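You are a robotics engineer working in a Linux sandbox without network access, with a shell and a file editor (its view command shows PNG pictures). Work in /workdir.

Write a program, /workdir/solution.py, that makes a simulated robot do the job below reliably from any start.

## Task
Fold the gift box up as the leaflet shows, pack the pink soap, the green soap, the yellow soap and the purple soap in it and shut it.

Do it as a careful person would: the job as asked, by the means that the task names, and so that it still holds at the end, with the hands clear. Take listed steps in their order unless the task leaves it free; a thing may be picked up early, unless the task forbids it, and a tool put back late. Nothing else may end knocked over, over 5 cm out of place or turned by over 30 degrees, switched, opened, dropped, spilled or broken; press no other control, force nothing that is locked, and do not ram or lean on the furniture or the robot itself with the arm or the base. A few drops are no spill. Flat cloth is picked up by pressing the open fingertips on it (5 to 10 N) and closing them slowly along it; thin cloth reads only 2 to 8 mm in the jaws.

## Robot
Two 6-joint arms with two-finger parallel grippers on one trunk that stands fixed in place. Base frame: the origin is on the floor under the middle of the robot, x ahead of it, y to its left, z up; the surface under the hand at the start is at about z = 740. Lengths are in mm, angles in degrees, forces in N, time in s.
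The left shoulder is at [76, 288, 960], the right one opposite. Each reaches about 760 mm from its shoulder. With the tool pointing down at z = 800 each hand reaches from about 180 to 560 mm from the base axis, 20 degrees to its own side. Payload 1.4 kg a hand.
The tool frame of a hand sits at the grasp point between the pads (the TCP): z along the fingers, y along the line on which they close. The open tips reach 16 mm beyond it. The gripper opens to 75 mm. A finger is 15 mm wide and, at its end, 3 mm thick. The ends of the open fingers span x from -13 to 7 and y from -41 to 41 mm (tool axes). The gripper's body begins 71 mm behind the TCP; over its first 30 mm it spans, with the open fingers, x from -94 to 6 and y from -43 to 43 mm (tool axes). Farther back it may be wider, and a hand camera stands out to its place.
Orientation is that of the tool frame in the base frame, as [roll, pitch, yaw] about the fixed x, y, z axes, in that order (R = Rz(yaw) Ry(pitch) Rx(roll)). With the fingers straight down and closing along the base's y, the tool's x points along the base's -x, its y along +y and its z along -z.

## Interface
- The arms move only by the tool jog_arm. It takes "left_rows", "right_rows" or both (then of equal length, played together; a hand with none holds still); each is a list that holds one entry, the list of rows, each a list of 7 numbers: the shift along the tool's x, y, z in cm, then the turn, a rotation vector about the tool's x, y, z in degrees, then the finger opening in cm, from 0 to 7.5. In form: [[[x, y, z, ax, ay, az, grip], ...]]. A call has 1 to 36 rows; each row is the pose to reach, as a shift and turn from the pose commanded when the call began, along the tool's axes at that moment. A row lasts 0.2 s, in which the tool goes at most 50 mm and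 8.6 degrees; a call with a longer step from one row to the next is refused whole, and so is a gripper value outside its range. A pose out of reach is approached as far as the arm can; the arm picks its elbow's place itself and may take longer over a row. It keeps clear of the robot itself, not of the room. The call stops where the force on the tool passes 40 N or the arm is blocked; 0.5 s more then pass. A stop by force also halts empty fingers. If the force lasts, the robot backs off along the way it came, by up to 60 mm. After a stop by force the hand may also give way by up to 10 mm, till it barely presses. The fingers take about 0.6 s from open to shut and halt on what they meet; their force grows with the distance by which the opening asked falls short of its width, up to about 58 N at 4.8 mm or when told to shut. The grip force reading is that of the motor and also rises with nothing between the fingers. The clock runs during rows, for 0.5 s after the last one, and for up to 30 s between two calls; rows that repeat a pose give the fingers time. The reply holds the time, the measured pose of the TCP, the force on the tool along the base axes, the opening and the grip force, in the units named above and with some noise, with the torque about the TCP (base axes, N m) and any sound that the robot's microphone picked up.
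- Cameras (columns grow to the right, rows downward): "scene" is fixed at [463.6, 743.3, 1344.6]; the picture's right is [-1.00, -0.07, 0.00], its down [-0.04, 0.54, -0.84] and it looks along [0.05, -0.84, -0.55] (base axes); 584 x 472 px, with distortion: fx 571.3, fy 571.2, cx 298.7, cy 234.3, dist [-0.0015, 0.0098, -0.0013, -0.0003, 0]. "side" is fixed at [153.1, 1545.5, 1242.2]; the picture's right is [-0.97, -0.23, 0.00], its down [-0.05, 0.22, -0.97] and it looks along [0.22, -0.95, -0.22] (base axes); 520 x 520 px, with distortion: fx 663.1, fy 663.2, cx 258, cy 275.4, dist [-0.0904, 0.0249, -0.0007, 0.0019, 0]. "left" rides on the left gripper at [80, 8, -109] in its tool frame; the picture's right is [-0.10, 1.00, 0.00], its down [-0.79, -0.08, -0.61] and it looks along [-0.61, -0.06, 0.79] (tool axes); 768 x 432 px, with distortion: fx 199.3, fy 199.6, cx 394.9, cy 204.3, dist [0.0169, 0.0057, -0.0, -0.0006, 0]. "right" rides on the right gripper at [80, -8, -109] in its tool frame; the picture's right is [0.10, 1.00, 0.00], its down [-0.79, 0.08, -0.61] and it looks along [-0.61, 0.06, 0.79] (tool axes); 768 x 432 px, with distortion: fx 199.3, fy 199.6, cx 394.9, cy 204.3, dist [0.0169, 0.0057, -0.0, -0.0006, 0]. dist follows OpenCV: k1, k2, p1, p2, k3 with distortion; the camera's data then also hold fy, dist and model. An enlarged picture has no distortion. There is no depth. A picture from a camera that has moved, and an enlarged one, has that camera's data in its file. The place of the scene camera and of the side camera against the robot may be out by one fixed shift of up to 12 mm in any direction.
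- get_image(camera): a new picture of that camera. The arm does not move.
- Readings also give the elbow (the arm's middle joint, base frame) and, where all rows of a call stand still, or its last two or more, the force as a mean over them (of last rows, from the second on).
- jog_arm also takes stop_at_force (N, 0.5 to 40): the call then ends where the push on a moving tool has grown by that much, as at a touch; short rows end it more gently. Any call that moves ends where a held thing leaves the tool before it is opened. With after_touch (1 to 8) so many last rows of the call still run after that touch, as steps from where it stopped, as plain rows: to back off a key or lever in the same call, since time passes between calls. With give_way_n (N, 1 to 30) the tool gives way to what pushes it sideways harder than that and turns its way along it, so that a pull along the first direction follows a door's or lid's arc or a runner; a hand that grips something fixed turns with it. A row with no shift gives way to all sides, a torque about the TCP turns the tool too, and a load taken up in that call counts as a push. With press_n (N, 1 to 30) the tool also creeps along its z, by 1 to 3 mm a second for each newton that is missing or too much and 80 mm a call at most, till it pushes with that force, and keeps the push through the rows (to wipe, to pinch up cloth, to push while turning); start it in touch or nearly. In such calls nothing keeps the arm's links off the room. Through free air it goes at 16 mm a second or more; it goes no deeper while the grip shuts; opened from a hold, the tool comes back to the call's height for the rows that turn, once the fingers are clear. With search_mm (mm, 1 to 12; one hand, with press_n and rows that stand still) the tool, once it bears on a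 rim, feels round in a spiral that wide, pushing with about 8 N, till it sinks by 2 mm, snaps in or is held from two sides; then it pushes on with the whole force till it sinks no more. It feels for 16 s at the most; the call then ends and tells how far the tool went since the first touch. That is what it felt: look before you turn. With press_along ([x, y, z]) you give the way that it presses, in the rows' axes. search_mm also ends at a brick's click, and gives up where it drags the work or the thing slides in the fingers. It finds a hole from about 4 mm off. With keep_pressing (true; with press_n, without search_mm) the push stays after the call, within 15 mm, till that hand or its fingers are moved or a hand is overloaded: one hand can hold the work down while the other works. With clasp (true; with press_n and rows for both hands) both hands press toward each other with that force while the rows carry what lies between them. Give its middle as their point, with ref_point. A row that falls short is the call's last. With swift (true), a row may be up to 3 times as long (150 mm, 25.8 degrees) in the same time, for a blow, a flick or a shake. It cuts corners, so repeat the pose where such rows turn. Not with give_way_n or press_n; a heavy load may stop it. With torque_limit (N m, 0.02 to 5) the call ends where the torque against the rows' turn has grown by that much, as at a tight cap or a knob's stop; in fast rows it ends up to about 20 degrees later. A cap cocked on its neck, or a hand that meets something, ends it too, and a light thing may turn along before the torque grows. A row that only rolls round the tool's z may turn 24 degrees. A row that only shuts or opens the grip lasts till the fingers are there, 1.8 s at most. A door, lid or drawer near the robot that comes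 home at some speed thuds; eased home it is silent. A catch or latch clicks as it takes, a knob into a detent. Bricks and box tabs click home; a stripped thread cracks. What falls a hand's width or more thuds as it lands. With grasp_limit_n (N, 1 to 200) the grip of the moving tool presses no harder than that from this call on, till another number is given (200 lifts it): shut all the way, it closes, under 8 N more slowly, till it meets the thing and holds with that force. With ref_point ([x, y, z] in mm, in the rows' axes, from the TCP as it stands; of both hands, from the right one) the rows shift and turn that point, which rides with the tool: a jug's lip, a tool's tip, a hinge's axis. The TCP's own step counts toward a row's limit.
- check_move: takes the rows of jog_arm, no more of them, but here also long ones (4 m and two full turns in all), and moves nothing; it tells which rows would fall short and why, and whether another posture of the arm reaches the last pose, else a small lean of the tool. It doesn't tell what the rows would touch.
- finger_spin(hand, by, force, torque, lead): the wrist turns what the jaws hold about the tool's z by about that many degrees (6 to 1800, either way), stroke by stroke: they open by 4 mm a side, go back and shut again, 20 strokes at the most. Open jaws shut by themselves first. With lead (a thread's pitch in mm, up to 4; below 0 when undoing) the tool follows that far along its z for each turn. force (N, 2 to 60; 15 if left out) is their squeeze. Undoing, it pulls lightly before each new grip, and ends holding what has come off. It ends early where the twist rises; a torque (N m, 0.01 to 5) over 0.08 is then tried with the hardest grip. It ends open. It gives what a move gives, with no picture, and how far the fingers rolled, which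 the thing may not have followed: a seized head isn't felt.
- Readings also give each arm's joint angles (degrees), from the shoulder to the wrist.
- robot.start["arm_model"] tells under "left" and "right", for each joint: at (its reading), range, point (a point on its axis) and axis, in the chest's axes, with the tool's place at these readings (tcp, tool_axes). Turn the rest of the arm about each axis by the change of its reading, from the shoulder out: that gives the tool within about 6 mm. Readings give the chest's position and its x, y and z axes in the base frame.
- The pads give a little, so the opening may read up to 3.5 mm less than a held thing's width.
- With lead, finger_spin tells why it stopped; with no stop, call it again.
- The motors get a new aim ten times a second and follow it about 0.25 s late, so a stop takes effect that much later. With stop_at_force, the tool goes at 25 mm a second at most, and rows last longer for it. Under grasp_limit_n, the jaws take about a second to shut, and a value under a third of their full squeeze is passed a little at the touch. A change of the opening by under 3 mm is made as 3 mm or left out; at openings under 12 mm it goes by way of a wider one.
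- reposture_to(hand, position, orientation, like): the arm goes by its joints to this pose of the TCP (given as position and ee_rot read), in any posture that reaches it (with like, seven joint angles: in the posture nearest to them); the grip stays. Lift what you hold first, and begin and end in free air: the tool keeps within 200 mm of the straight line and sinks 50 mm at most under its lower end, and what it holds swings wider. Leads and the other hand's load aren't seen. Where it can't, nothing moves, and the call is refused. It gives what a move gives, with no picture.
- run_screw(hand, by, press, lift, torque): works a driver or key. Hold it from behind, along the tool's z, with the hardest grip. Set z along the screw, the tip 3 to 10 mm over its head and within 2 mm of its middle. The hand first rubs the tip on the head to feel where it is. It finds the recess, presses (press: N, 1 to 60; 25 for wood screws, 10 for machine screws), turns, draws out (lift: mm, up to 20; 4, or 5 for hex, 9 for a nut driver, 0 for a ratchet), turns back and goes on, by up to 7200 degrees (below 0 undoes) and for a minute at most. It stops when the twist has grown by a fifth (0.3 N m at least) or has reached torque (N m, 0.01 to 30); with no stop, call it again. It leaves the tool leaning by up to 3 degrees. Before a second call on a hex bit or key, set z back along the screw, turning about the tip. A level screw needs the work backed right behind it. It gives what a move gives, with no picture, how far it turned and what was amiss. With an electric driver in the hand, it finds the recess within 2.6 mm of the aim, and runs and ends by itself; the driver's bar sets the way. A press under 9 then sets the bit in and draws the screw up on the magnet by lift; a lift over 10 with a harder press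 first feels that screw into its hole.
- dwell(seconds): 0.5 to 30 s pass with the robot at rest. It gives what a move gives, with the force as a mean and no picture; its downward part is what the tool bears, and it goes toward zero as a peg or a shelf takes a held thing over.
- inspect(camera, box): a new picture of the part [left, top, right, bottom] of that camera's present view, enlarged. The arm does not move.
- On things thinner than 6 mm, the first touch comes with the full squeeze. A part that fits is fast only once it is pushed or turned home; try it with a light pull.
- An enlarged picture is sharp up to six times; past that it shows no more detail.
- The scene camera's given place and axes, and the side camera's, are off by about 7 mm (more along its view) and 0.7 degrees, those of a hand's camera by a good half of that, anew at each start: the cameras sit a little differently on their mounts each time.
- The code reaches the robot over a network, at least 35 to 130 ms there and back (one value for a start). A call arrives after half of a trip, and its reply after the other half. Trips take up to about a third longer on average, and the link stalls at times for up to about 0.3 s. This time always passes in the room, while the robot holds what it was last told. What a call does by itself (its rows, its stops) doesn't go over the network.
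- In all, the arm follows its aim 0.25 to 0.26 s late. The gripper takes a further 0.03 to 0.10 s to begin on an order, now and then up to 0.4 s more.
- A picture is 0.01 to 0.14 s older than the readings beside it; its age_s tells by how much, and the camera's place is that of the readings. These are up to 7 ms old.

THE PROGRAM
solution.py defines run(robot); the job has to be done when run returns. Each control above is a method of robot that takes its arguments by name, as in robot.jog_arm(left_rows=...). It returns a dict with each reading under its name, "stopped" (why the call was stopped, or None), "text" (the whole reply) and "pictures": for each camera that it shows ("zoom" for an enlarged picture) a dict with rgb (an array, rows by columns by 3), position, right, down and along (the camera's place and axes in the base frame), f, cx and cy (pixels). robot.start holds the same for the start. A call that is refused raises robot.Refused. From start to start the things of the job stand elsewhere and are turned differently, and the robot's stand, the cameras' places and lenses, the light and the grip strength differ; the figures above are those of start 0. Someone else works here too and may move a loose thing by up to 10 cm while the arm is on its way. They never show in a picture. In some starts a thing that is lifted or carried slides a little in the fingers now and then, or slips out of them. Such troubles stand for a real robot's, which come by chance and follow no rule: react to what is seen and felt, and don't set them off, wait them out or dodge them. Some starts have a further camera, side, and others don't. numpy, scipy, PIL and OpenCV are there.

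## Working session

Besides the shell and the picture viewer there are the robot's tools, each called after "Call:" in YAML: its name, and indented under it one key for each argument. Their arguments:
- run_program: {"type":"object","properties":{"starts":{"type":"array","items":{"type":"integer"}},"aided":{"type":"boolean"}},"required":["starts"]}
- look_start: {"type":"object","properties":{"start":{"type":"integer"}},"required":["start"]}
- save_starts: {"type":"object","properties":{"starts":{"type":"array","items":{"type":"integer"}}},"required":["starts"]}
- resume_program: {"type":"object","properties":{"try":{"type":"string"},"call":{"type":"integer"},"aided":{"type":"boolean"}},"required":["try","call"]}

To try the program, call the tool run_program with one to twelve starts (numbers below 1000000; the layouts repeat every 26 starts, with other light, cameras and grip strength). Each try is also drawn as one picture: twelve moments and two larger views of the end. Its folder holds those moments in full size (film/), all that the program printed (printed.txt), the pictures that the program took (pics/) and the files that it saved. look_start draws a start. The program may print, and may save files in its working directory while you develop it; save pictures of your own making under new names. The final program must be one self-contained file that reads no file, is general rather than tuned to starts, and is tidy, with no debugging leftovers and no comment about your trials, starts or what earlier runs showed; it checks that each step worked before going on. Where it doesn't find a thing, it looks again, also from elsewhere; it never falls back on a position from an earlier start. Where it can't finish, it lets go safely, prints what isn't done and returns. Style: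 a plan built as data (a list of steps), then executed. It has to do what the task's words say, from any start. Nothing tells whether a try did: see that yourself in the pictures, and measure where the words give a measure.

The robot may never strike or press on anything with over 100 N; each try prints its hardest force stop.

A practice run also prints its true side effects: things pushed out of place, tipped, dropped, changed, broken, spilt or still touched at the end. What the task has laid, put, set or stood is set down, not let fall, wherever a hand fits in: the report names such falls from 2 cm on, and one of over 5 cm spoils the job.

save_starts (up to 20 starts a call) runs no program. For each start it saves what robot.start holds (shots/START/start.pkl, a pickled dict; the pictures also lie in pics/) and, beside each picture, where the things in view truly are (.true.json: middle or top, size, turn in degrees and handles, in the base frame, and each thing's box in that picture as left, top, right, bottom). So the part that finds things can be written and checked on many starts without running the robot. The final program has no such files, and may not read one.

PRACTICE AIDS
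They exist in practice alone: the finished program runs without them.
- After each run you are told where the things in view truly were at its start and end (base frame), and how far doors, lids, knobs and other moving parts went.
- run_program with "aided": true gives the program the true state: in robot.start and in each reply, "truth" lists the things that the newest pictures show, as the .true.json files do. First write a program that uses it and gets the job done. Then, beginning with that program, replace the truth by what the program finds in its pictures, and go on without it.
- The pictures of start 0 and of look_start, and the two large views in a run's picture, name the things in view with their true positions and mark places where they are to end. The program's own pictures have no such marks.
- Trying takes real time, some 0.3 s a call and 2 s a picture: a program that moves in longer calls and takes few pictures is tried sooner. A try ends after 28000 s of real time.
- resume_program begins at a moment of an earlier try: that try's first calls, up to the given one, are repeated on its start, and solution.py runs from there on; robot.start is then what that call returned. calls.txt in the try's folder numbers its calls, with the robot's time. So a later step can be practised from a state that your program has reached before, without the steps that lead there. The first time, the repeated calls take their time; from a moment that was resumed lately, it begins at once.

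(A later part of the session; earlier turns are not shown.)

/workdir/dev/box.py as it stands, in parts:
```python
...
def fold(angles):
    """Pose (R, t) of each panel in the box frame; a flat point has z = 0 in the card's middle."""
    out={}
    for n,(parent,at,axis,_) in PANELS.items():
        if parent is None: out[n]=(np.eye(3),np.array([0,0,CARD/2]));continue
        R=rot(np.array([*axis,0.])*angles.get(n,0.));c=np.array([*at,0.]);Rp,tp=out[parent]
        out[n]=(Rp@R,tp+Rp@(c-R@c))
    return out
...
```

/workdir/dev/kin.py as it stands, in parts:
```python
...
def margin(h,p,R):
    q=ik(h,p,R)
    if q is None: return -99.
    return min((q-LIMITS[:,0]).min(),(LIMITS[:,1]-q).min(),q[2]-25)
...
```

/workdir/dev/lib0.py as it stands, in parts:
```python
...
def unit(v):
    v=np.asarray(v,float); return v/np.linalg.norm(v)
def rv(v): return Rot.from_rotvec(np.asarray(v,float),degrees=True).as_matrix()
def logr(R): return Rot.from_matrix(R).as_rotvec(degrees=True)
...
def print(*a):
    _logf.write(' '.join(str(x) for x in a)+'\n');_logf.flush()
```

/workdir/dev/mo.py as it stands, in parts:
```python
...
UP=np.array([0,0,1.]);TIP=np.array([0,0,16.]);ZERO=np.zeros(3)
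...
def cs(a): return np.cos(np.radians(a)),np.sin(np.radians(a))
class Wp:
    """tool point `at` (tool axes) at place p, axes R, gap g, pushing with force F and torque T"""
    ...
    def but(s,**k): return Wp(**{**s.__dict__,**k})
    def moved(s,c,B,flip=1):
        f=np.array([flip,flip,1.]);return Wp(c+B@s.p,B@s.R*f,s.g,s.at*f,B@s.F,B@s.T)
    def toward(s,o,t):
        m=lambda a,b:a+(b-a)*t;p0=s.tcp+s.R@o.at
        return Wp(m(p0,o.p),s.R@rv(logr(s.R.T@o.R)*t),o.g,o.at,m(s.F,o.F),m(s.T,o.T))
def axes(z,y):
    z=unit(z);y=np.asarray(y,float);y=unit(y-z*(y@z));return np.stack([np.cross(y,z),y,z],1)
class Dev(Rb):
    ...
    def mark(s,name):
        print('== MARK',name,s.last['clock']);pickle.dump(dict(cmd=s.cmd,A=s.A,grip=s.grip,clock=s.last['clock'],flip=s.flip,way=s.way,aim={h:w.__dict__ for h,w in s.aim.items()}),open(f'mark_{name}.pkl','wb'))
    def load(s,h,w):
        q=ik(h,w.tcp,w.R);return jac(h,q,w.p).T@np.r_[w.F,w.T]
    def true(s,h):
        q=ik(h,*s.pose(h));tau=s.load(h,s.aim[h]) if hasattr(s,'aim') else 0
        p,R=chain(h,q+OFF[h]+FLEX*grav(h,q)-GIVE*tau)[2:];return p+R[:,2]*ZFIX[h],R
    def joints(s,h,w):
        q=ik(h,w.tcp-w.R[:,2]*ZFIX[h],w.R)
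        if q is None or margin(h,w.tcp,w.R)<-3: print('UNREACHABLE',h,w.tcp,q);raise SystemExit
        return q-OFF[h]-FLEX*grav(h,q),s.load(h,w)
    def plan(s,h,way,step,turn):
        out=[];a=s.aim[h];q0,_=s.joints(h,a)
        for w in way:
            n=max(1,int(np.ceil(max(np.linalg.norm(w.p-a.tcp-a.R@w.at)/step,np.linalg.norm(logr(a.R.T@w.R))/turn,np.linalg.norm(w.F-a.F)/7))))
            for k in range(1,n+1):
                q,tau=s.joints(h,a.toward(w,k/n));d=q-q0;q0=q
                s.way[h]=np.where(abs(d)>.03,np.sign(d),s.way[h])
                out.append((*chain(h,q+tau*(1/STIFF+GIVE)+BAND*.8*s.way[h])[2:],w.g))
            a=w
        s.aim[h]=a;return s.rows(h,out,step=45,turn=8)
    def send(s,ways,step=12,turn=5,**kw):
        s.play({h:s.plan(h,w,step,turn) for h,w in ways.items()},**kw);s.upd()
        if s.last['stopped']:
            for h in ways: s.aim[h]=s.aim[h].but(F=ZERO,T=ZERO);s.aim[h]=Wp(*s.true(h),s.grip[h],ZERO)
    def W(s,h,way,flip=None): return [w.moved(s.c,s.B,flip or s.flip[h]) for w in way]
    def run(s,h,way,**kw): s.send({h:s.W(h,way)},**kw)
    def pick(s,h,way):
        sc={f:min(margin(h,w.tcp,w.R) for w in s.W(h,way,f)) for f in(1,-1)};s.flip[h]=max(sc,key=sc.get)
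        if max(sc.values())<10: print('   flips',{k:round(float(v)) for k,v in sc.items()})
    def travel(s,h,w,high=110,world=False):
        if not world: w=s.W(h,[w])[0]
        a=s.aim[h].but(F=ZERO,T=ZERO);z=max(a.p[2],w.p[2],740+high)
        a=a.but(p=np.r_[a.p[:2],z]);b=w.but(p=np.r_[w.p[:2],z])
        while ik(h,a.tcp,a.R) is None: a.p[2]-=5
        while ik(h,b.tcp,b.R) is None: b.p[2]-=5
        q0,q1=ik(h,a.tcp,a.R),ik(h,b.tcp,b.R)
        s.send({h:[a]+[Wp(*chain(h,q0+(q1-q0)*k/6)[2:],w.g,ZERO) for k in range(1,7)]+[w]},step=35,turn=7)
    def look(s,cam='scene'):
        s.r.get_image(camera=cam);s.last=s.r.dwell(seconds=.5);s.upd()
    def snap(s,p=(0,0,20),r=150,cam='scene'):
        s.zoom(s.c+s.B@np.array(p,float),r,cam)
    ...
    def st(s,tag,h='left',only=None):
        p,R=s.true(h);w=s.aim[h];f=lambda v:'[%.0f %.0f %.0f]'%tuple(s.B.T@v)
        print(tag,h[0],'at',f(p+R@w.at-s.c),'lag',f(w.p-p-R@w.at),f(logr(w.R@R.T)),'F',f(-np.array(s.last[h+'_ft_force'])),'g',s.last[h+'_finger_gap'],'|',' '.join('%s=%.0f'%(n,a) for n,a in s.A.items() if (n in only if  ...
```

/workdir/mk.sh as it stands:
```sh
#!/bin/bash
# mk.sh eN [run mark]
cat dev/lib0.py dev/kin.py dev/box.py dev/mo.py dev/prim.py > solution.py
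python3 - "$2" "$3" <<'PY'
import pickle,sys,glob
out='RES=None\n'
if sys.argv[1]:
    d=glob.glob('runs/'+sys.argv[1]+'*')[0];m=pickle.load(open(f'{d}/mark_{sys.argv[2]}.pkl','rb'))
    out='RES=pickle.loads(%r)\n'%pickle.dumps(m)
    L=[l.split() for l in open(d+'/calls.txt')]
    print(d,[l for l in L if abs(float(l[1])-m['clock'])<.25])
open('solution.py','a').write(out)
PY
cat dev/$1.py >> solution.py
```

```bash
cd /workdir
cat > dev/prim.py <<'E'
def lean(pt,out,a,g,side=0,P=0,cmd=None):
    """hand closing along `out`, top leaning inward by a; pt is the inner (side=-1), outer (+1) or middle fingertip"""
    c,s=cs(a);out=np.asarray(out,float);return Wp(pt,axes(out*s-UP*c,out*c+UP*s),g if cmd is None else cmd,(0,side*g/2,16),-UP*P)
def pinch(b,h,panel,pt,out,L,S,P,end,fine=0,a0=None,only=None):
    out=np.array(out,float);pt=np.array(pt,float);a0=b.A[panel] if a0 is None else a0;e=max(L*cs(a0)[0],0)+1.4*cs(a0)[1];z=L*cs(a0)[1];g=75;only=only or [panel]
    a1=-2.5 if z<5 else 1
    way=[lean(pt+out*(e+7)+UP*(z+15),out,a1-2,g,1)]
    b.pick(h,way+[lean(pt,out,end,g,-1)]);b.travel(h,way[0]);c,B=b.c,b.B
    def run(way,**k): b.send({h:[w.moved(c,B,b.flip[h]) for w in way]},**k)
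    run([lean(pt+out*(e+7)+UP*2,out,a1-2,g,1),lean(pt+out*(e+6)-UP*3,out,a1-2,g,1),lean(pt+out*(e-3)-UP*2,out,a1-2,g,1)],step=8)
    A=pt+out*(e-g-2)+UP*2.8;d=g-e
    run([lean(A,out,a1,g,-1,P)]);run([lean(A,out,a1,g,-1,P,0)],grasp_limit_n=S[0]);b.st('squeeze',h,only)
    w=[];th0=np.degrees(np.arctan2(z,g));gap=b.last[h+'_finger_gap']
    for a in np.linspace(a1,end,int(end/4)+1)[1:]:
        th=np.radians(th0+a-a1);D=d*np.cos(th)+np.sqrt(max(0,L*L-(d*np.sin(th))**2));gg=min(gap,np.sqrt(max(D*D-z*z,900)))
        w=lean(A,out,a,gg,-1,P,0);run([w],grasp_limit_n=S[0] if a<13 else S[1]);gap=b.last[h+'_finger_gap']
        if fine: b.st(' lean %.0f %.0f'%(a,gg),h,only)
        if gap<gg-12: break
    if not fine: b.st(' lean %.0f %.0f'%(a,gg),h,only)
    w=lean(A,out,a,gap,-1,2,gap)
    run([w]);run([w.but(p=w.p+UP*5,F=ZERO),lean(A+UP*6,out,a*.7,75,-1),lean(A+UP*65,out,0,75,-1)],grasp_limit_n=200,step=25);b.st('off',h,only)
def held(b,panel,uv,dz,g,back=0,shift=0,F=ZERO,**ang):
    R,t=fold({**b.A,**ang})[panel];z=R@unit([*dz,0]);return Wp(t+R@[*uv,shift]-z*back,axes(z,R[:,2]),g,TIP,F)
def best(b,h,gen,opts):
    sc=[(min(margin(h,w.tcp,w.R) for w in b.W(h,gen(o),f))-abs(o)*.3,f,o) for o in opts for f in(1,-1)];m,b.flip[h],o=max(sc);print('   best',max(sc));return o
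def ear(b,h,n,end=150,P=6):
    sg=1 if n[-1]=='+' else -1;fb=-1 if n[0]=='f' else 1;sd='side'+n[-1];a0=b.A[n]
    def H(t,a,g,**k): return held(b,n,(sg*114,fb*90),(-sg*cs(t)[0],fb*cs(t)[1]),g,**k,**{n:a,sd:max(86,b.A[sd])})
    t=best(b,h,lambda t:[H(t,a0,0,back=40)]+[H(t,a,0) for a in np.linspace(a0,end,6)],range(-30,31,10))
    b.travel(h,H(t,a0,30,back=40));b.run(h,[H(t,a0,30)]);b.run(h,[H(t,a0,0)],grasp_limit_n=25);b.st('grip',h,[n,sd])
    b.run(h,[H(t,a,0,F=-UP*P) for a in np.linspace(a0,end,16)],turn=7);b.st('turned',h,[n,sd])
    b.run(h,[H(t,a,0,F=-UP*P*(a>100)) for a in np.linspace(end,.66*(end-15),6)],turn=7);a=.66*(end-15)
    b.run(h,[H(t,a,24)],grasp_limit_n=200);b.run(h,[H(t,a,24,back=45)],step=25);b.st('off',h,[n,sd])
E
cat > dev/e7.py <<'E'
def run(robot):
    b=Dev(robot);h='left'
    for sg,n in((-1,'side-'),(1,'side+')):
        for k in range(5):
            if b.A[n]>74: break
            pinch(b,h,n,(sg*86.5,0,0),(sg,0,0),48.2,(14,9) if b.A[n]<30 else (12,12),24,30,sg<0)
        b.mark(n)
    for n in('fear-','bear-','fear+','bear+'):
        ear(b,h,n)
    b.mark('ears');b.snap()
E
./mk.sh e7
```

```text
(no output)
```

Call:
run_program:
  starts: [22]
  aided: true

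```text
start 22: the program ran to its end; ended at 117 s after 61 calls; force stops 0; side effects: rounds tray was pushed out of place; picture: runs/025_start22/film.png
truly, at the start (base frame, mm): gift box middle [401.0, 130.0, 741.0], turned -90.0 degrees; soap middle [421.0, -88.0, 754.0], turned 79.0 degrees; gift box inside top [403.0, 130.0, 743.0], turned -90.0 degrees; soap middle [488.0, -101.0, 754.0], turned 119.0 degrees; soap middle [554.0, -113.0, 754.0], turned 159.0 degrees; soap middle [621.0, -126.0, 754.0], turned -161.0 degrees; gift box front wall middle [316.0, 130.0, 741.0], turned to -0.0 degrees (shut 90.0, open 0.0); gift box left front ear middle [314.0, 241.0, 741.0], turned to -0.0 degrees (shut 90.0, open 0.0); gift box left side middle [402.0, 241.0, 741.0], turned to -0.0 degrees (shut 90.0, open 0.0); gift box wall top middle [288.0, 130.0, 741.0], turned to -0.0 degrees (shut 90.0, open 0.0); gift box inner wall middle [261.0, 130.0, 741.0], turned to -0.0 degrees (shut 90.0, open 0.0); gift box back wall middle [487.0, 130.0, 741.0], turned to -0.0 degrees (shut 90.0, open 0.0); gift box left back ear middle [487.0, 240.0, 741.0], turned to 0.0 degrees (shut 90.0, open 0.0); gift box right front ear middle [314.0, 20.0, 741.0], turned to -0.0 degrees (shut 90.0, open 0.0); gift box right side middle [401.0, 19.0, 741.0], turned to -0.0 degrees (shut 90.0, open 0.0); soap tray middle [521.0, -107.0, 745.0], turned -101.0 degrees
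truly, at the end (base frame, mm): gift box middle [400.0, 11.0, 742.0], turned -90.0 degrees; soap middle [424.0, -167.0, 754.0], turned 95.0 degrees; gift box inside top [401.0, 11.0, 743.0], turned -90.0 degrees; soap middle [492.0, -163.0, 754.0], turned 135.0 degrees; soap middle [560.0, -158.0, 754.0], turned 176.0 degrees; soap middle [628.0, -152.0, 754.0], turned -144.0 degrees; gift box left side middle [399.0, 101.0, 765.0], turned to 82.0 degrees (shut 90.0, open 0.0); gift box left back ear middle [484.0, 103.0, 765.0], turned to -2.3 degrees (shut 90.0, open 0.0); gift box left front ear middle [312.0, 102.0, 765.0], turned to -2.3 degrees (shut 90.0, open 0.0); gift box back wall middle [485.0, 12.0, 742.0], turned to 0.0 degrees (shut 90.0, open 0.0); gift box front wall middle [314.0, 11.0, 742.0], turned to 0.0 degrees (shut 90.0, open 0.0); gift box wall top middle [286.0, 11.0, 742.0], turned to 0.0 degrees (shut 90.0, open 0.0); gift box left lid wing middle [568.0, 112.0, 742.0], turned to 0.0 degrees (shut 90.0, open 0.0); gift box inner wall middle [259.0, 11.0, 742.0], turned to 0.0 degrees (shut 90.0, open 0.0); gift box lid middle [566.0, 12.0, 742.0], turned to -0.0 degrees (shut 90.0, open 0.0); gift box right side middle [400.0, -99.0, 742.0], turned to 0.3 degrees (shut 90.0, open 0.0)
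truly, parts that move: gift box front wall turns from 90 (shut) to 0 (open) degrees: -0 at the start, -0 to 0.4 on the way, 0 at the end; gift box left front ear turns from 90 (shut) to 0 (open) degrees: -0 at the start, -17.4 to -0 on the way, -2.3 at the end; gift box left side turns from 90 (shut) to 0 (open) degrees: -0 at the start, -0 to 142.8 on the way, 82 at the end; gift box wall top turns from 90 (shut) to 0 (open) degrees: -0 at the start, -0 to -0 on the way, 0 at the end; gift box inner wall turns from 90 (shut) to 0 (open) degrees: -0 at the start, -0 to -0 on the way, 0 at the end; gift box back wall turns from 90 (shut) to 0 (open) degrees: -0 at the start, -0 to 0.1 on the way, 0 at the end; gift box left back ear turns from 90 (shut) to 0 (open) degrees: 0 at the start, -17.4 to 0 on the way, -2.3 at the end; gift box right front ear turns from 90 (shut) to 0 (open) degrees: -0 at the start, -0 to -0 on the way, -0 at the end
```

```bash
cd /workdir; d=$(ls -d runs/* | tail -1); cat $d/log.txt
```

```text
squeeze l at [-61 -7 -0] lag [0 6 3] [2 -0 0] F [1 -2 -29] g 74.0 | side-=0 | 402 127 -90 
 lean 2 74 l at [-61 -6 1] lag [1 5 2] [2 1 0] F [3 -4 -29] g 74.0 | side-=5 | 402 127 -90 
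 lean 7 74 l at [-61 -7 1] lag [1 6 2] [2 1 0] F [3 -2 -28] g 73.6 | side-=12 | 402 127 -90 
 lean 11 74 l at [-61 -7 1] lag [1 6 2] [2 0 0] F [1 -1 -29] g 72.4 | side-=20 | 402 127 -90 
 lean 16 72 l at [-62 -8 1] lag [1 7 2] [2 0 0] F [2 -1 -30] g 71.6 | side-=28 | 402 127 -90 
 lean 21 72 l at [-63 -8 1] lag [3 7 1] [2 -1 0] F [-1 -1 -29] g 68.0 | side-=35 | 402 127 -90 
 lean 25 68 l at [-67 -9 1] lag [5 8 1] [2 -2 1] F [-1 -2 -29] g 64.0 | side-=41 | 402 126 -90 
 lean 30 64 l at [-60 -9 -4] lag [0 8 6] [2 -1 1] F [-5 -4 -24] g 37.2 | side-=18 | 402 128 -90 
off l at [-65 -2 67] lag [-0 1 1] [0 -0 0] F [-1 -2 1] g 75.0 | side-=18 | 402 123 -90 
squeeze l at [-59 -3 1] lag [-0 4 2] [1 1 -0] F [2 -1 -27] g 74.2 | side-=19 | 402 119 -89 
 lean 5 74 l at [-60 -4 1] lag [0 5 2] [2 0 -0] F [2 -0 -29] g 73.4 | side-=26 | 402 119 -89 
 lean 9 73 l at [-60 -4 1] lag [0 5 2] [2 0 -0] F [1 -1 -29] g 72.0 | side-=33 | 402 119 -89 
 lean 13 72 l at [-61 -4 1] lag [1 5 2] [2 -0 0] F [1 -2 -29] g 67.6 | side-=40 | 402 119 -89 
 lean 18 68 l at [-64 -4 1] lag [3 5 1] [2 -1 0] F [1 -1 -29] g 64.4 | side-=46 | 402 118 -89 
 lean 22 64 l at [-66 -5 1] lag [5 6 1] [2 -2 0] F [-1 -2 -28] g 60.2 | side-=53 | 402 118 -89 
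 lean 26 60 l at [-70 -5 2] lag [8 6 1] [2 -2 1] F [-0 -2 -28] g 56.2 | side-=58 | 402 117 -89 
 lean 30 56 l at [-81 -6 1] lag [13 7 2] [2 -4 1] F [-0 -4 -24] g 47.6 | side-=57 | 402 111 -89 
off l at [-81 -1 65] lag [1 2 2] [1 -0 0] F [-1 4 0] g 74.8 | side-=28 | 402 99 -89 
squeeze l at [-55 -5 1] lag [2 4 2] [2 0 0] F [1 0 -28] g 74.2 | side-=30 | 403 98 -89 
 lean 5 73 l at [-54 -6 1] lag [-0 5 2] [2 0 -0] F [1 -1 -28] g 67.6 | side-=46 | 403 98 -89 
 lean 9 68 l at [-44 -6 -1] lag [-9 5 4] [2 1 -1] F [-0 0 -28] g 37.6 | side-=89 | 403 99 -89 
off l at [-81 2 68] lag [1 -0 0] [-0 -0 -0] F [0 2 0] g 75.0 | side-=44 | 400 71 -90 
squeeze l at [-35 -2 1] lag [-11 2 1] [1 2 -1] F [-1 -1 -27] g 36.4 | side-=89 | 400 70 -90 
 lean 5 36 l at [-52 -5 0] lag [6 5 3] [2 -0 -0] F [3 -2 -31] g 36.0 | side-=96 | 400 70 -90 
 lean 9 36 l at [-53 -4 1] lag [7 4 2] [2 -1 -0] F [-0 -5 -32] g 34.2 | side-=102 | 400 70 -90 
 lean 13 34 l at [-53 -4 1] lag [7 4 2] [2 -1 0] F [-4 -5 -29] g 26.6 | side-=135 | 400 70 -90 
 lean 18 27 l at [-61 -6 1] lag [14 6 2] [2 -5 1] F [0 -3 -26] g 16.4 | side-=136 | 400 70 -90 
 lean 22 16 l at [-71 -6 3] lag [24 6 0] [2 -7 2] F [2 -2 -26] g 10.2 | side-=130 | 400 70 -90 
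 lean 26 10 l at [-80 -7 3] lag [32 8 0] [3 -9 1] F [1 -2 -24] g 2.6 | side-=125 | 398 68 -91 
 lean 30 3 l at [-84 -7 5] lag [35 8 -3] [3 -9 1] F [3 -1 -24] g 2.8 | side-=128 | 398 68 -91 
off l at [-76 -0 67] lag [1 1 1] [0 -0 -0] F [-0 -2 1] g 74.8 | side-=73 | 397 41 -92 
squeeze l at [-20 -6 -1] lag [-4 6 3] [2 1 -0] F [-0 -2 -29] g 60.4 | side-=93 | 397 42 -92 
 lean 5 60 l at [-27 -7 -1] lag [3 7 4] [3 1 -0] F [3 -1 -30] g 59.4 | side-=106 | 397 42 -92 
 lean 9 59 l at [-26 -7 -1] lag [2 7 4] [2 0 -0] F [-2 0 -28] g 53.8 | side-=130 | 397 42 -92 
 lean 13 49 l at [-28 -6 2] lag [4 6 1] [2 -1 -0] F [-2 -4 -30] g 48.6 | side-=136 | 397 42 -92 
 lean 18 36 l at [-37 -7 3] lag [13 7 -0] [2 -3 0] F [-3 -4 -29] g 38.6 | side-=140 | 397 42 -92 
 lean 22 30 l at [-42 -9 3] lag [19 9 -0] [3 -5 1] F [-1 -5 -26] g 30.0 | side-=142 | 397 42 -92 
 lean 26 30 l at [-53 -10 2] lag [29 10 1] [3 -8 3] F [-2 -4 -26] g 17.6 | side-=143 | 397 42 -92 
off l at [-55 -3 67] lag [0 1 1] [0 -0 0] F [-3 -5 1] g 74.6 | side-=82 | 400 11 -90 
== MARK side- 116.8
   flips {1: -11, -1: -99}
UNREACHABLE left [400.  -94.6 868.9] [  54.    64.6   31.1   88.    92.6 -125.9]
```

```bash
cd /workdir; python3 -c "
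import pickle
for r in ('024','025'):
  H=pickle.load(open(f'runs/{r}_start22/hist.pkl','rb'))
  print([(d['left_finger_gap'],d['left_finger_force']) for c,d in H[:34]])
"
```

```text
[(75.0, 0.0), (75.0, 0.0), (74.8, 0.1), (74.0, 12.4), (74.0, 11.5), (73.4, 9.0), (72.4, 12.7), (70.2, 10.3), (66.0, 8.9), (75.0, 0.1), (75.0, 0.1), (75.0, 0.1), (75.0, 0.0), (74.4, 14.8), (73.6, 10.2), (72.4, 15.1), (71.6, 8.7), (70.0, 9.2), (66.6, 8.3), (58.8, 6.4), (51.2, 5.8), (44.2, 17.0), (75.0, 0.1), (75.0, 0.1), (75.0, 0.2), (74.8, 0.1), (54.0, 10.9), (53.8, 10.2), (50.6, 10.9), (44.8, 10.5), (36.0, 4.7), (25.6, 5.0), (15.6, 6.3), (4.2, 19.2)]
[(75.0, 0.0), (75.0, 0.0), (75.0, 0.1), (74.0, 12.2), (74.0, 11.6), (73.6, 9.4), (72.4, 13.0), (71.6, 7.4), (68.0, 8.9), (64.0, 6.8), (37.2, 0.1), (37.2, 0.1), (75.0, 0.0), (75.0, 0.1), (75.0, 0.1), (75.0, 0.1), (74.2, 13.9), (73.4, 8.6), (72.0, 10.6), (67.6, 5.4), (64.4, 6.8), (60.2, 6.7), (56.2, 6.4), (47.6, 5.3), (47.0, 1.2), (74.8, 0.1), (74.8, 0.1), (74.8, 0.6), (74.8, 0.2), (74.2, 13.9), (67.6, 5.6), (37.6, 1.3), (38.0, 1.0), (75.0, 0.1)]
```

```bash
cd /workdir
python3 - <<'E'
s=open('dev/mo.py').read()
s=s.replace("""m=lambda a,b:a+(b-a)*t;p0=s.tcp+s.R@o.at
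        return Wp(m(p0,o.p),s.R@rv(logr(s.R.T@o.R)*t),o.g,o.at,m(s.F,o.F),m(s.T,o.T))""","""m=lambda a,b:a+(b-a)*t
        return Wp(m(s.p,o.p),s.R@rv(logr(s.R.T@o.R)*t),m(s.g,o.g) if o.g else 0,m(s.at,o.at),m(s.F,o.F),m(s.T,o.T))""")
s=s.replace("np.linalg.norm(w.F-a.F)/7))))","np.linalg.norm(w.F-a.F)/7,abs(w.g-a.g)/step/1.2*(w.g>0)))))")
s=s.replace("q,tau=s.joints(h,a.toward(w,k/n));d=q-q0;q0=q","v=a.toward(w,k/n);q,tau=s.joints(h,v);d=q-q0;q0=q").replace("[2:],w.g))\n            a=w","[2:],v.g))\n            a=w")
s=s.replace("    def W(s,h,way","""    def relax(s,h,at=None):
        p,R=s.true(h);a=s.aim[h];at=a.at if at is None else np.array(at,float);s.aim[h]=a.but(p=p+R@at,at=at,g=s.last[h+'_finger_gap']);return s.aim[h]
    def W(s,h,way""")
open('dev/mo.py','w').write(s)
s=open('dev/prim.py').read()
i=s.index('def pinch');j=s.index('def held')
s=s[:i]+'''def pinch(b,h,panel,pt,out,L,P=22,end=24,fine=0,a0=None,only=None,over=139,k=1.):
    out=np.array(out,float);pt=np.array(pt,float);a0=b.A[panel] if a0 is None else a0;e=max(L*cs(a0)[0],0)+1.4*cs(a0)[1];z=L*cs(a0)[1];g=75;only=only or [panel]
    a1=-3 if z<5 else 1
    way=[lean(pt+out*(e+7)+UP*(z+15),out,a1-2,g,1)]
    b.pick(h,way+[lean(pt,out,end,g,-1)]);b.travel(h,way[0]);c,B=b.c,b.B
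    def run(way,**k): b.send({h:[w.moved(c,B,b.flip[h]) for w in way]},**k)
    run([lean(pt+out*(e+7)+UP*2,out,a1-2,g,1),lean(pt+out*(e+6)-UP*3,out,a1-2,g,1),lean(pt+out*(e-2)-UP*2,out,a1-2,g,1)],step=8)
    A=pt+out*(e-g-1)+UP*2.8;d=g-e;th0=np.degrees(np.arctan2(z,g))
    run([lean(A,out,a1,g,-1,P)])
    def gap(a):
        th=np.radians(th0+a-a1);D=d*np.cos(th)+np.sqrt(max(0,L*L-(d*np.sin(th))**2));return np.sqrt(D*D-z*z)
    if a0<25:
        for a,S in((a1,14),(9,14),(17,10),(end,6)):
            run([lean(A,out,a,gap(a),-1,P,gap(a)-7)],grasp_limit_n=S*k,turn=4)
            if fine: b.st(' lean %.0f %.0f'%(a,gap(a)),h,only)
    else:
        a=12;g1=max(20,(d+3.5/cs(over)[1])/(cs(a)[0]-cs(a)[1]*cs(over)[0]/cs(over)[1]))
        if a0<45: run([lean(A,out,a1,g,-1,P,g-7),lean(A,out,a,gap(a),-1,P,gap(a)-7)],grasp_limit_n=14*k,turn=4)
        if fine: b.st(' lean %.0f'%(a),h,only)
        run([lean(A,out,a,g1,-1,P,g1-5)],grasp_limit_n=14*k,step=6)
    b.st('leaned',h,only)
    f=b.flip[h];w=b.relax(h,(0,-f*b.last[h+'_finger_gap']/2,16));A=B.T@(w.p-c)
    run([lean(A,out,a,75,-1,P*.6)],grasp_limit_n=200);b.relax(h)
    A=B.T@(b.aim[h].p-c);A[2]=2.8;run([lean(A,out,a,75,-1),lean(A+UP*65,out,a/2,75,-1)],step=25);b.st('off',h,only)
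'''+s[j:]
open('dev/prim.py','w').write(s)
E
cat > dev/e7.py <<'E'
def run(robot):
    b=Dev(robot);h='left';c0=b.c
    for sg,n in((-1,'side-'),(1,'side+')):
        for k in range(5):
            if b.A[n]>76: break
            pinch(b,h,n,(sg*86.5,0,0),(sg,0,0),48.2,fine=sg<0)
            if np.linalg.norm(b.c-c0)>45: return
        b.mark(n)
    for n in('fear-','bear-','fear+','bear+'):
        ear(b,h,n)
    b.mark('ears');b.snap()
E
./mk.sh e7
```

```text
(no output)
```

Call:
run_program:
  starts: [22]
  aided: true

```text
start 22: the program ran to its end; ended at 167 s after 88 calls; force stops 0; side effects: none; picture: runs/026_start22/film.png
truly, at the start (base frame, mm): gift box middle [401.0, 130.0, 741.0], turned -90.0 degrees; soap middle [421.0, -88.0, 754.0], turned 79.0 degrees; gift box inside top [403.0, 130.0, 743.0], turned -90.0 degrees; soap middle [488.0, -101.0, 754.0], turned 119.0 degrees; soap middle [554.0, -113.0, 754.0], turned 159.0 degrees; soap middle [621.0, -126.0, 754.0], turned -161.0 degrees; gift box front wall middle [316.0, 130.0, 741.0], turned to -0.0 degrees (shut 90.0, open 0.0); gift box left front ear middle [314.0, 241.0, 741.0], turned to -0.0 degrees (shut 90.0, open 0.0); gift box left side middle [402.0, 241.0, 741.0], turned to -0.0 degrees (shut 90.0, open 0.0); gift box wall top middle [288.0, 130.0, 741.0], turned to -0.0 degrees (shut 90.0, open 0.0); gift box inner wall middle [261.0, 130.0, 741.0], turned to -0.0 degrees (shut 90.0, open 0.0); gift box back wall middle [487.0, 130.0, 741.0], turned to -0.0 degrees (shut 90.0, open 0.0); gift box left back ear middle [487.0, 240.0, 741.0], turned to 0.0 degrees (shut 90.0, open 0.0); gift box right front ear middle [314.0, 20.0, 741.0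], turned to -0.0 degrees (shut 90.0, open 0.0); gift box right side middle [401.0, 19.0, 741.0], turned to -0.0 degrees (shut 90.0, open 0.0); soap tray middle [521.0, -107.0, 745.0], turned -101.0 degrees
truly, at the end (base frame, mm): gift box middle [403.0, 109.0, 742.0], turned -90.0 degrees; soap middle [421.0, -88.0, 754.0], turned 79.0 degrees; gift box inside top [404.0, 109.0, 743.0], turned -90.0 degrees; soap middle [488.0, -101.0, 754.0], turned 119.0 degrees; soap middle [554.0, -113.0, 754.0], turned 159.0 degrees; soap middle [621.0, -126.0, 754.0], turned -161.0 degrees; gift box right side middle [404.0, 0.0, 749.0], turned to 17.7 degrees (shut 90.0, open 0.0); gift box right back ear middle [489.0, 1.0, 749.0], turned to 0.1 degrees (shut 90.0, open 0.0); gift box right front ear middle [316.0, -1.0, 749.0], turned to 0.0 degrees (shut 90.0, open 0.0); gift box back wall middle [488.0, 110.0, 742.0], turned to -0.0 degrees (shut 90.0, open 0.0); gift box front wall middle [317.0, 109.0, 742.0], turned to 0.0 degrees (shut 90.0, open 0.0); gift box wall top middle [289.0, 109.0, 742.0], turned to -0.0 degrees (shut 90.0, open 0.0); soap tray middle [521.0, -107.0, 745.0], turned -101.0 degrees; gift box right lid wing middle [572.0, 11.0, 742.0], turned to 0.0 degrees (shut 90.0, open 0.0); gift box inner wall middle [262.0, 108.0, 742.0], turned to -0.0 degrees (shut 90.0, open 0.0); gift box lid middle [569.0, 111.0, 741.0], turned to 0.0 degrees (shut 90.0, open 0.0)
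truly, parts that move: gift box front wall turns from 90 (shut) to 0 (open) degrees: -0 at the start, -0 to 0.1 on the way, 0 at the end; gift box left front ear turns from 90 (shut) to 0 (open) degrees: -0 at the start, -0 to -0 on the way, 0 at the end; gift box left side turns from 90 (shut) to 0 (open) degrees: -0 at the start, -0 to 55.4 on the way, 25.8 at the end; gift box wall top turns from 90 (shut) to 0 (open) degrees: -0 at the start, -0 to -0 on the way, -0 at the end; gift box inner wall turns from 90 (shut) to 0 (open) degrees: -0 at the start, -0 to -0 on the way, -0 at the end; gift box back wall turns from 90 (shut) to 0 (open) degrees: -0 at the start, -0 to -0 on the way, -0 at the end; gift box left back ear turns from 90 (shut) to 0 (open) degrees: 0 at the start, 0 to 0 on the way, 0 at the end; gift box right front ear turns from 90 (shut) to 0 (open) degrees: -0 at the start, -0 to -0 on the way, 0 at the end
```

```bash
cd /workdir; d=$(ls -d runs/* | tail -1); cat $d/log.txt
```

```text
 lean -3 75 l at [-62 -5 1] lag [1 4 2] [1 -1 0] F [-0 -2 -28] g 74.0 | side-=0 | 402 127 -90 
 lean 9 74 l at [-61 -5 1] lag [-0 4 2] [2 1 0] F [2 -1 -27] g 72.8 | side-=16 | 402 127 -90 
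 lean 17 73 l at [-64 -6 1] lag [2 5 2] [2 -0 0] F [1 -2 -26] g 67.0 | side-=28 | 402 127 -90 
 lean 24 71 l at [-62 -6 1] lag [1 5 2] [2 -1 0] F [-0 -1 -25] g 61.0 | side-=12 | 402 127 -90 
leaned l at [-62 -6 1] lag [1 5 2] [2 -1 0] F [-0 -1 -25] g 61.0 | side-=12 | 402 127 -90 
off l at [-70 -5 66] lag [2 2 1] [0 -0 -0] F [-2 -3 1] g 75.0 | side-=12 | 401 127 -90 
 lean 1 75 l at [-61 -4 1] lag [-1 3 2] [2 1 0] F [0 -2 -25] g 74.4 | side-=13 | 402 123 -90 
 lean 9 73 l at [-61 -4 1] lag [-1 3 2] [1 0 0] F [2 -1 -28] g 72.8 | side-=26 | 402 123 -90 
 lean 17 71 l at [-64 -5 1] lag [1 4 2] [2 -1 0] F [0 -1 -25] g 66.2 | side-=38 | 402 122 -90 
 lean 24 69 l at [-66 -5 1] lag [3 4 2] [2 -1 1] F [-0 -2 -25] g 61.6 | side-=48 | 402 122 -90 
leaned l at [-66 -5 1] lag [3 4 2] [2 -1 1] F [-0 -2 -25] g 61.6 | side-=48 | 402 122 -90 
off l at [-71 -7 68] lag [1 5 -0] [1 -0 0] F [0 3 1] g 74.8 | side-=20 | 402 122 -90 
 lean 1 75 l at [-59 -4 2] lag [-1 3 1] [1 0 -0] F [0 -1 -26] g 73.6 | side-=20 | 403 119 -90 
 lean 9 73 l at [-60 -6 1] lag [0 5 2] [2 0 -0] F [1 -0 -28] g 71.6 | side-=34 | 403 119 -90 
 lean 17 70 l at [-64 -6 1] lag [3 5 2] [2 -1 -0] F [-1 -1 -28] g 63.4 | side-=46 | 403 118 -90 
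 lean 24 67 l at [-65 -6 1] lag [5 5 2] [2 -1 1] F [-1 -2 -25] g 58.8 | side-=55 | 403 118 -90 
leaned l at [-65 -6 1] lag [5 5 2] [2 -1 1] F [-1 -2 -25] g 58.8 | side-=55 | 403 118 -90 
off l at [-71 -5 67] lag [1 1 1] [-0 -0 0] F [-1 -4 2] g 74.8 | side-=25 | 403 118 -90 
 lean 12 l at [-58 -5 1] lag [1 5 2] [2 -0 -0] F [-1 -2 -28] g 67.6 | side-=46 | 403 115 -90 
leaned l at [-77 -5 6] lag [20 5 -3] [2 -4 0] F [4 -2 -27] g 62.8 | side-=51 | 403 115 -90 
off l at [-64 -3 68] lag [-0 1 -1] [0 0 -0] F [0 -0 2] g 75.0 | side-=26 | 403 115 -90 
 lean 12 l at [-59 -4 1] lag [2 5 2] [2 -0 -0] F [-0 -1 -27] g 69.6 | side-=43 | 403 112 -89 
leaned l at [-78 -4 6] lag [21 5 -3] [2 -4 -0] F [4 -1 -28] g 64.8 | side-=49 | 403 112 -89 
off l at [-63 -1 67] lag [-1 -0 1] [-0 -0 0] F [-1 -4 2] g 75.0 | side-=26 | 403 112 -89 
== MARK side- 96.5
leaned l at [64 -3 0] lag [-6 3 3] [1 1 -1] F [-0 0 -28] g 63.2 | side+=0 | 403 111 -89 
off l at [69 -3 66] lag [-1 0 2] [0 0 0] F [1 1 0] g 75.0 | side+=0 | 403 110 -89 
leaned l at [64 -3 1] lag [-6 3 2] [1 1 -0] F [-0 -3 -28] g 64.4 | side+=0 | 403 110 -89 
off l at [67 -3 64] lag [1 1 4] [0 -0 -0] F [4 6 1] g 75.0 | side+=0 | 403 110 -89 
leaned l at [62 -3 1] lag [-4 3 2] [1 1 -1] F [-0 -1 -29] g 64.8 | side+=1 | 403 109 -89 
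off l at [66 -4 65] lag [0 2 3] [0 -0 0] F [2 1 2] g 74.8 | side+=1 | 403 109 -89 
leaned l at [61 -2 1] lag [-3 2 2] [1 1 -0] F [-1 -1 -28] g 64.4 | side+=40 | 403 108 -89 
off l at [66 -2 69] lag [-0 1 -1] [-0 0 0] F [1 2 2] g 74.4 | side+=15 | 403 108 -89 
leaned l at [63 -2 1] lag [-4 1 2] [1 1 -0] F [-1 -2 -28] g 62.0 | side+=45 | 403 110 -89 
off l at [67 -1 68] lag [0 1 -1] [0 0 0] F [3 6 1] g 75.0 | side+=18 | 403 109 -90 
== MARK side+ 166.7
   best (np.float64(-36.44648884902824), 1, -30)
UNREACHABLE left [303.1 190.8 876.2] [  40.9  -20.2  156.    20.7  104.2 -123.3]
```

```bash
cd /workdir
python3 - <<'E'
s=open('dev/prim.py').read()
s=s.replace("def lean(pt,out,a,g,side=0,P=0,cmd=None):","def lean(pt,out,a,g,side=0,P=0,cmd=None,X=0):").replace("(0,side*g/2,16),-UP*P)","(0,side*g/2,16),-UP*P-out*X)")
s=s.replace("a1=-3 if z<5 else 1","a1=-5 if z<5 else 0")
i=s.index('    if a0<25:');j=s.index("    b.st('leaned'")
s=s[:i]+'''    if a0<30:
        for a,S in((a1,13),(9,12),(17,10),(end,9)):
            run([lean(A,out,a,gap(a),-1,P,gap(a)-7,7*k)],grasp_limit_n=S*k,turn=4)
            if fine: b.st(' lean %.0f %.0f'%(a,gap(a)),h,only)
    else:
        a=12;g1=max(20,(d+3.5/cs(over)[1])/(cs(a)[0]-cs(a)[1]*cs(over)[0]/cs(over)[1]))
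        if a0<45: run([lean(A,out,a1,g,-1,P,g-7,7),lean(A,out,a,gap(a),-1,P,gap(a)-7,9)],grasp_limit_n=15*k,turn=4)
        if fine: b.st(' lean %.0f'%(a),h,only)
        run([lean(A,out,a,g1,-1,P,g1-5,5)],grasp_limit_n=15*k,step=6)
'''+s[j:]
s=s.replace("th=np.radians(th0+a-a1)","th=np.radians(th0+max(0,a-max(a1,-2)))")
i=s.index('def ear')
s=s[:i]+'''def ear(b,h,n,P=6):
    sg=1 if n[-1]=='+' else -1;fb=-1 if n[0]=='f' else 1;sd='side'+n[-1];a0=b.A[n]
    def H(t,a,g,**k): return held(b,n,(sg*114,fb*88),(-sg*cs(t)[0],fb*cs(t)[1]),g,**k,**{n:a,sd:max(86,b.A[sd])})
    opts=[]
    for f in(1,-1):
      for t in range(-30,31,10):
        for a1 in(a0,a0+12,a0+24):
            if margin(h,*[(w.tcp,w.R) for w in b.W(h,[H(t,a1,0,back=40)],f)][0])<6: continue
            a=a1
            while a<152 and margin(h,*[(w.tcp,w.R) for w in b.W(h,[H(t,a+4,0)],f)][0])>6: a+=4
            opts.append((min(a,152)-.2*abs(t)-.1*(a1-a0),f,t,a1,min(a,152)))
    _,b.flip[h],t,a1,end=max(opts);print('  ear',max(opts));sh=-(a1-a0)*.5
    b.travel(h,H(t,a1,45,back=40,shift=sh));b.run(h,[H(t,a1,45,shift=sh)]);b.run(h,[H(t,a1,0)],grasp_limit_n=25);b.st('grip',h,[n,sd])
    b.run(h,[H(t,a,0,F=-UP*P) for a in np.linspace(a1,end,16)],turn=7);b.st('turned',h,[n,sd]);a=max(a1,.66*(end-15))
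    b.run(h,[H(t,x,0,F=-UP*P*(x>a+10)) for x in np.linspace(end,a,6)],turn=7)
    b.run(h,[H(t,a,30)],grasp_limit_n=200);b.run(h,[H(t,a,30,back=45)],step=25);b.st('off',h,[n,sd])
'''
open('dev/prim.py','w').write(s)
E
cat > dev/e7.py <<'E'
def run(robot):
    b=Dev(robot);h='left';c0=b.c
    for sg,n in((-1,'side-'),(1,'side+')):
        for k in range(6):
            if b.A[n]>76: break
            pinch(b,h,n,(sg*86.5,0,0),(sg,0,0),48.2,fine=sg<0);b.look()
            if np.linalg.norm(b.c-c0)>45: return
        else: return
        b.mark(n)
    for n in('fear-','bear-','fear+','bear+'):
        for k in range(2):
            if b.A[n]<78: ear(b,h,n);b.look()
    b.mark('ears');b.snap()
E
./mk.sh e7
```

```text
(no output)
```

Call:
run_program:
  starts: [22]
  aided: true

```text
start 22: the program ran to its end; ended at 93 s after 60 calls; force stops 0; side effects: none; picture: runs/027_start22/film.png
truly, at the start (base frame, mm): gift box middle [401.0, 130.0, 741.0], turned -90.0 degrees; soap middle [421.0, -88.0, 754.0], turned 79.0 degrees; gift box inside top [403.0, 130.0, 743.0], turned -90.0 degrees; soap middle [488.0, -101.0, 754.0], turned 119.0 degrees; soap middle [554.0, -113.0, 754.0], turned 159.0 degrees; soap middle [621.0, -126.0, 754.0], turned -161.0 degrees; gift box front wall middle [316.0, 130.0, 741.0], turned to -0.0 degrees (shut 90.0, open 0.0); gift box left front ear middle [314.0, 241.0, 741.0], turned to -0.0 degrees (shut 90.0, open 0.0); gift box left side middle [402.0, 241.0, 741.0], turned to -0.0 degrees (shut 90.0, open 0.0); gift box wall top middle [288.0, 130.0, 741.0], turned to -0.0 degrees (shut 90.0, open 0.0); gift box inner wall middle [261.0, 130.0, 741.0], turned to -0.0 degrees (shut 90.0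, open 0.0); gift box back wall middle [487.0, 130.0, 741.0], turned to -0.0 degrees (shut 90.0, open 0.0); gift box left back ear middle [487.0, 240.0, 741.0], turned to 0.0 degrees (shut 90.0, open 0.0); gift box right front ear middle [314.0, 20.0, 741.0], turned to -0.0 degrees (shut 90.0, open 0.0); gift box right side middle [401.0, 19.0, 741.0], turned to -0.0 degrees (shut 90.0, open 0.0); soap tray middle [521.0, -107.0, 745.0], turned -101.0 degrees
truly, at the end (base frame, mm): gift box middle [402.0, 105.0, 742.0], turned -90.0 degrees; soap middle [421.0, -88.0, 754.0], turned 79.0 degrees; gift box inside top [404.0, 106.0, 743.0], turned -90.0 degrees; soap middle [488.0, -101.0, 754.0], turned 119.0 degrees; soap middle [554.0, -113.0, 754.0], turned 159.0 degrees; soap middle [621.0, -126.0, 754.0], turned -161.0 degrees; gift box left side middle [401.0, 203.0, 763.0], turned to 62.7 degrees (shut 90.0, open 0.0); gift box left back ear middle [487.0, 204.0, 763.0], turned to 0.0 degrees (shut 90.0, open 0.0); gift box left front ear middle [314.0, 202.0, 763.0], turned to 0.0 degrees (shut 90.0, open 0.0); gift box back wall middle [488.0, 106.0, 742.0], turned to -0.0 degrees (shut 90.0, open 0.0); gift box front wall middle [316.0, 105.0, 742.0], turned to 0.2 degrees (shut 90.0, open 0.0); gift box wall top middle [289.0, 105.0, 742.0], turned to -0.0 degrees (shut 90.0, open 0.0); gift box inner wall middle [262.0, 104.0, 742.0], turned to -0.0 degrees (shut 90.0, open 0.0); gift box left lid wing middle [570.0, 206.0, 742.0], turned to 0.0 degrees (shut 90.0, open 0.0); gift box lid middle [568.0, 107.0, 742.0], turned to 0.0 degrees (shut 90.0, open 0.0); gift box right side middle [403.0, -5.0, 742.0], turned to 0.0 degrees (shut 90.0, open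 0.0)
truly, parts that move: gift box front wall turns from 90 (shut) to 0 (open) degrees: -0 at the start, -0 to 0.2 on the way, 0.2 at the end; gift box left front ear turns from 90 (shut) to 0 (open) degrees: -0 at the start, -0 to -0 on the way, 0 at the end; gift box left side turns from 90 (shut) to 0 (open) degrees: -0 at the start, -0 to 115 on the way, 62.7 at the end; gift box wall top turns from 90 (shut) to 0 (open) degrees: -0 at the start, -0 to -0 on the way, -0 at the end; gift box inner wall turns from 90 (shut) to 0 (open) degrees: -0 at the start, -0 to -0 on the way, -0 at the end; gift box back wall turns from 90 (shut) to 0 (open) degrees: -0 at the start, -0 to -0 on the way, -0 at the end; gift box left back ear turns from 90 (shut) to 0 (open) degrees: 0 at the start, 0 to 0 on the way, 0 at the end; gift box right front ear turns from 90 (shut) to 0 (open) degrees: -0 at the start, -0 to -0 on the way, -0 at the end
```

```bash
cd /workdir; d=$(ls -d runs/* | tail -1); cat $d/log.txt
```

```text
 lean -5 75 l at [-61 -4 1] lag [-2 3 1] [1 -3 0] F [4 -2 -26] g 73.2 | side-=-0 | 402 126 -90 
 lean 9 74 l at [-62 -4 2] lag [-1 3 1] [1 -0 1] F [7 -2 -26] g 70.8 | side-=17 | 402 126 -90 
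 lean 17 73 l at [-63 -5 2] lag [1 4 1] [1 -1 1] F [7 -3 -26] g 66.8 | side-=30 | 402 126 -90 
 lean 24 71 l at [-66 -5 3] lag [2 5 0] [2 -2 1] F [6 -3 -24] g 64.2 | side-=40 | 401 125 -90 
leaned l at [-66 -5 3] lag [2 5 0] [2 -2 1] F [6 -3 -24] g 64.2 | side-=40 | 401 125 -90 
off l at [-70 -5 66] lag [1 2 2] [0 -0 -0] F [-1 -4 2] g 75.0 | side-=16 | 401 126 -90 
 lean 0 75 l at [-58 -4 2] lag [-2 3 1] [2 0 0] F [9 -3 -25] g 74.4 | side-=17 | 402 123 -90 
 lean 9 73 l at [-59 -4 2] lag [-2 3 0] [2 -1 0] F [7 -1 -25] g 72.0 | side-=34 | 402 123 -90 
 lean 17 70 l at [-62 -5 2] lag [-1 4 1] [1 -1 1] F [7 -3 -24] g 65.2 | side-=44 | 402 120 -90 
 lean 24 68 l at [-65 -6 3] lag [1 5 0] [2 -2 1] F [6 -3 -24] g 60.4 | side-=54 | 402 119 -90 
leaned l at [-65 -6 3] lag [1 5 0] [2 -2 1] F [6 -3 -24] g 60.4 | side-=54 | 402 119 -90 
off l at [-70 -5 67] lag [1 2 1] [0 -0 -0] F [-2 -4 2] g 75.0 | side-=24 | 402 119 -90 
 lean 0 74 l at [-57 -3 2] lag [-1 3 1] [2 0 0] F [8 -1 -24] g 73.6 | side-=25 | 402 116 -90 
 lean 9 72 l at [-57 -4 2] lag [-1 4 1] [1 -1 0] F [5 -1 -26] g 69.2 | side-=43 | 402 116 -90 
 lean 17 69 l at [-59 -5 2] lag [-0 5 1] [1 -1 1] F [7 -1 -26] g 63.2 | side-=57 | 402 115 -90 
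 lean 24 65 l at [-59 -6 3] lag [0 6 0] [2 -1 1] F [6 -2 -25] g 59.0 | side-=69 | 402 115 -90 
leaned l at [-59 -6 3] lag [0 6 0] [2 -1 1] F [6 -2 -25] g 59.0 | side-=69 | 402 115 -90 
off l at [-60 -4 66] lag [-2 2 2] [0 -0 0] F [-2 -5 1] g 75.0 | side-=33 | 402 115 -90 
 lean 12 l at [-51 -4 2] lag [-3 4 1] [2 0 0] F [9 -3 -26] g 63.2 | side-=64 | 402 112 -90 
leaned l at [-55 -4 3] lag [0 4 0] [2 -0 0] F [6 -1 -26] g 33.2 | side-=107 | 402 112 -90 
off l at [-55 -0 67] lag [-2 -0 0] [-0 -0 -0] F [0 0 2] g 75.0 | side-=55 | 402 111 -90 
 lean 12 l at [-40 -4 1] lag [-0 4 1] [2 0 -0] F [2 -2 -25] g 74.8 | side-=55 | 402 110 -90 
leaned l at [-42 -5 3] lag [2 5 0] [2 -1 -0] F [4 -5 -24] g 43.6 | side-=115 | 402 110 -90 
off l at [-41 -0 68] lag [-1 -1 -0] [-0 -0 -0] F [-1 -2 1] g 74.8 | side-=62 | 402 110 -90 
 lean 12 l at [-34 -2 2] lag [-3 1 1] [1 1 -0] F [2 -1 -25] g 74.8 | side-=62 | 403 107 -90 
leaned l at [-38 -5 3] lag [1 4 -0] [2 -0 0] F [6 -1 -27] g 52.2 | side-=106 | 403 107 -90 
off l at [-37 1 68] lag [-1 -2 -1] [-0 -0 -0] F [-3 -6 2] g 75.0 | side-=63 | 402 105 -90 
```

```bash
cd /workdir; python3 - <<'E'
s=open('dev/prim.py').read()
i=s.index('    if a0<30:');j=s.index("    b.st('leaned'")
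s=s[:i]+'''    g1=(d+.5)/(cs(end)[0]-cs(end)[1]*cs(over)[0]/cs(over)[1])
    if a0<45:
        for a,S in((a1,13),(9,12),(17,10),(end,9)):
            run([lean(A,out,a,gap(a),-1,P,gap(a)-7,7*k)],grasp_limit_n=S*k,turn=4)
            if fine>1: b.st(' lean %.0f %.0f'%(a,gap(a)),h,only)
    else:
        run([lean(A,out,6,d+8,-1,P,d+4,5)],grasp_limit_n=14*k,step=8)
    a=end
    if a0>21:
        if fine: b.st(' lean',h,only)
        run([lean(A,out,a,g1,-1,P,g1-8,7*k)],grasp_limit_n=14*k,step=6)
'''+s[j:]
open('dev/prim.py','w').write(s)
E
./mk.sh e7
```

```text
(no output)
```

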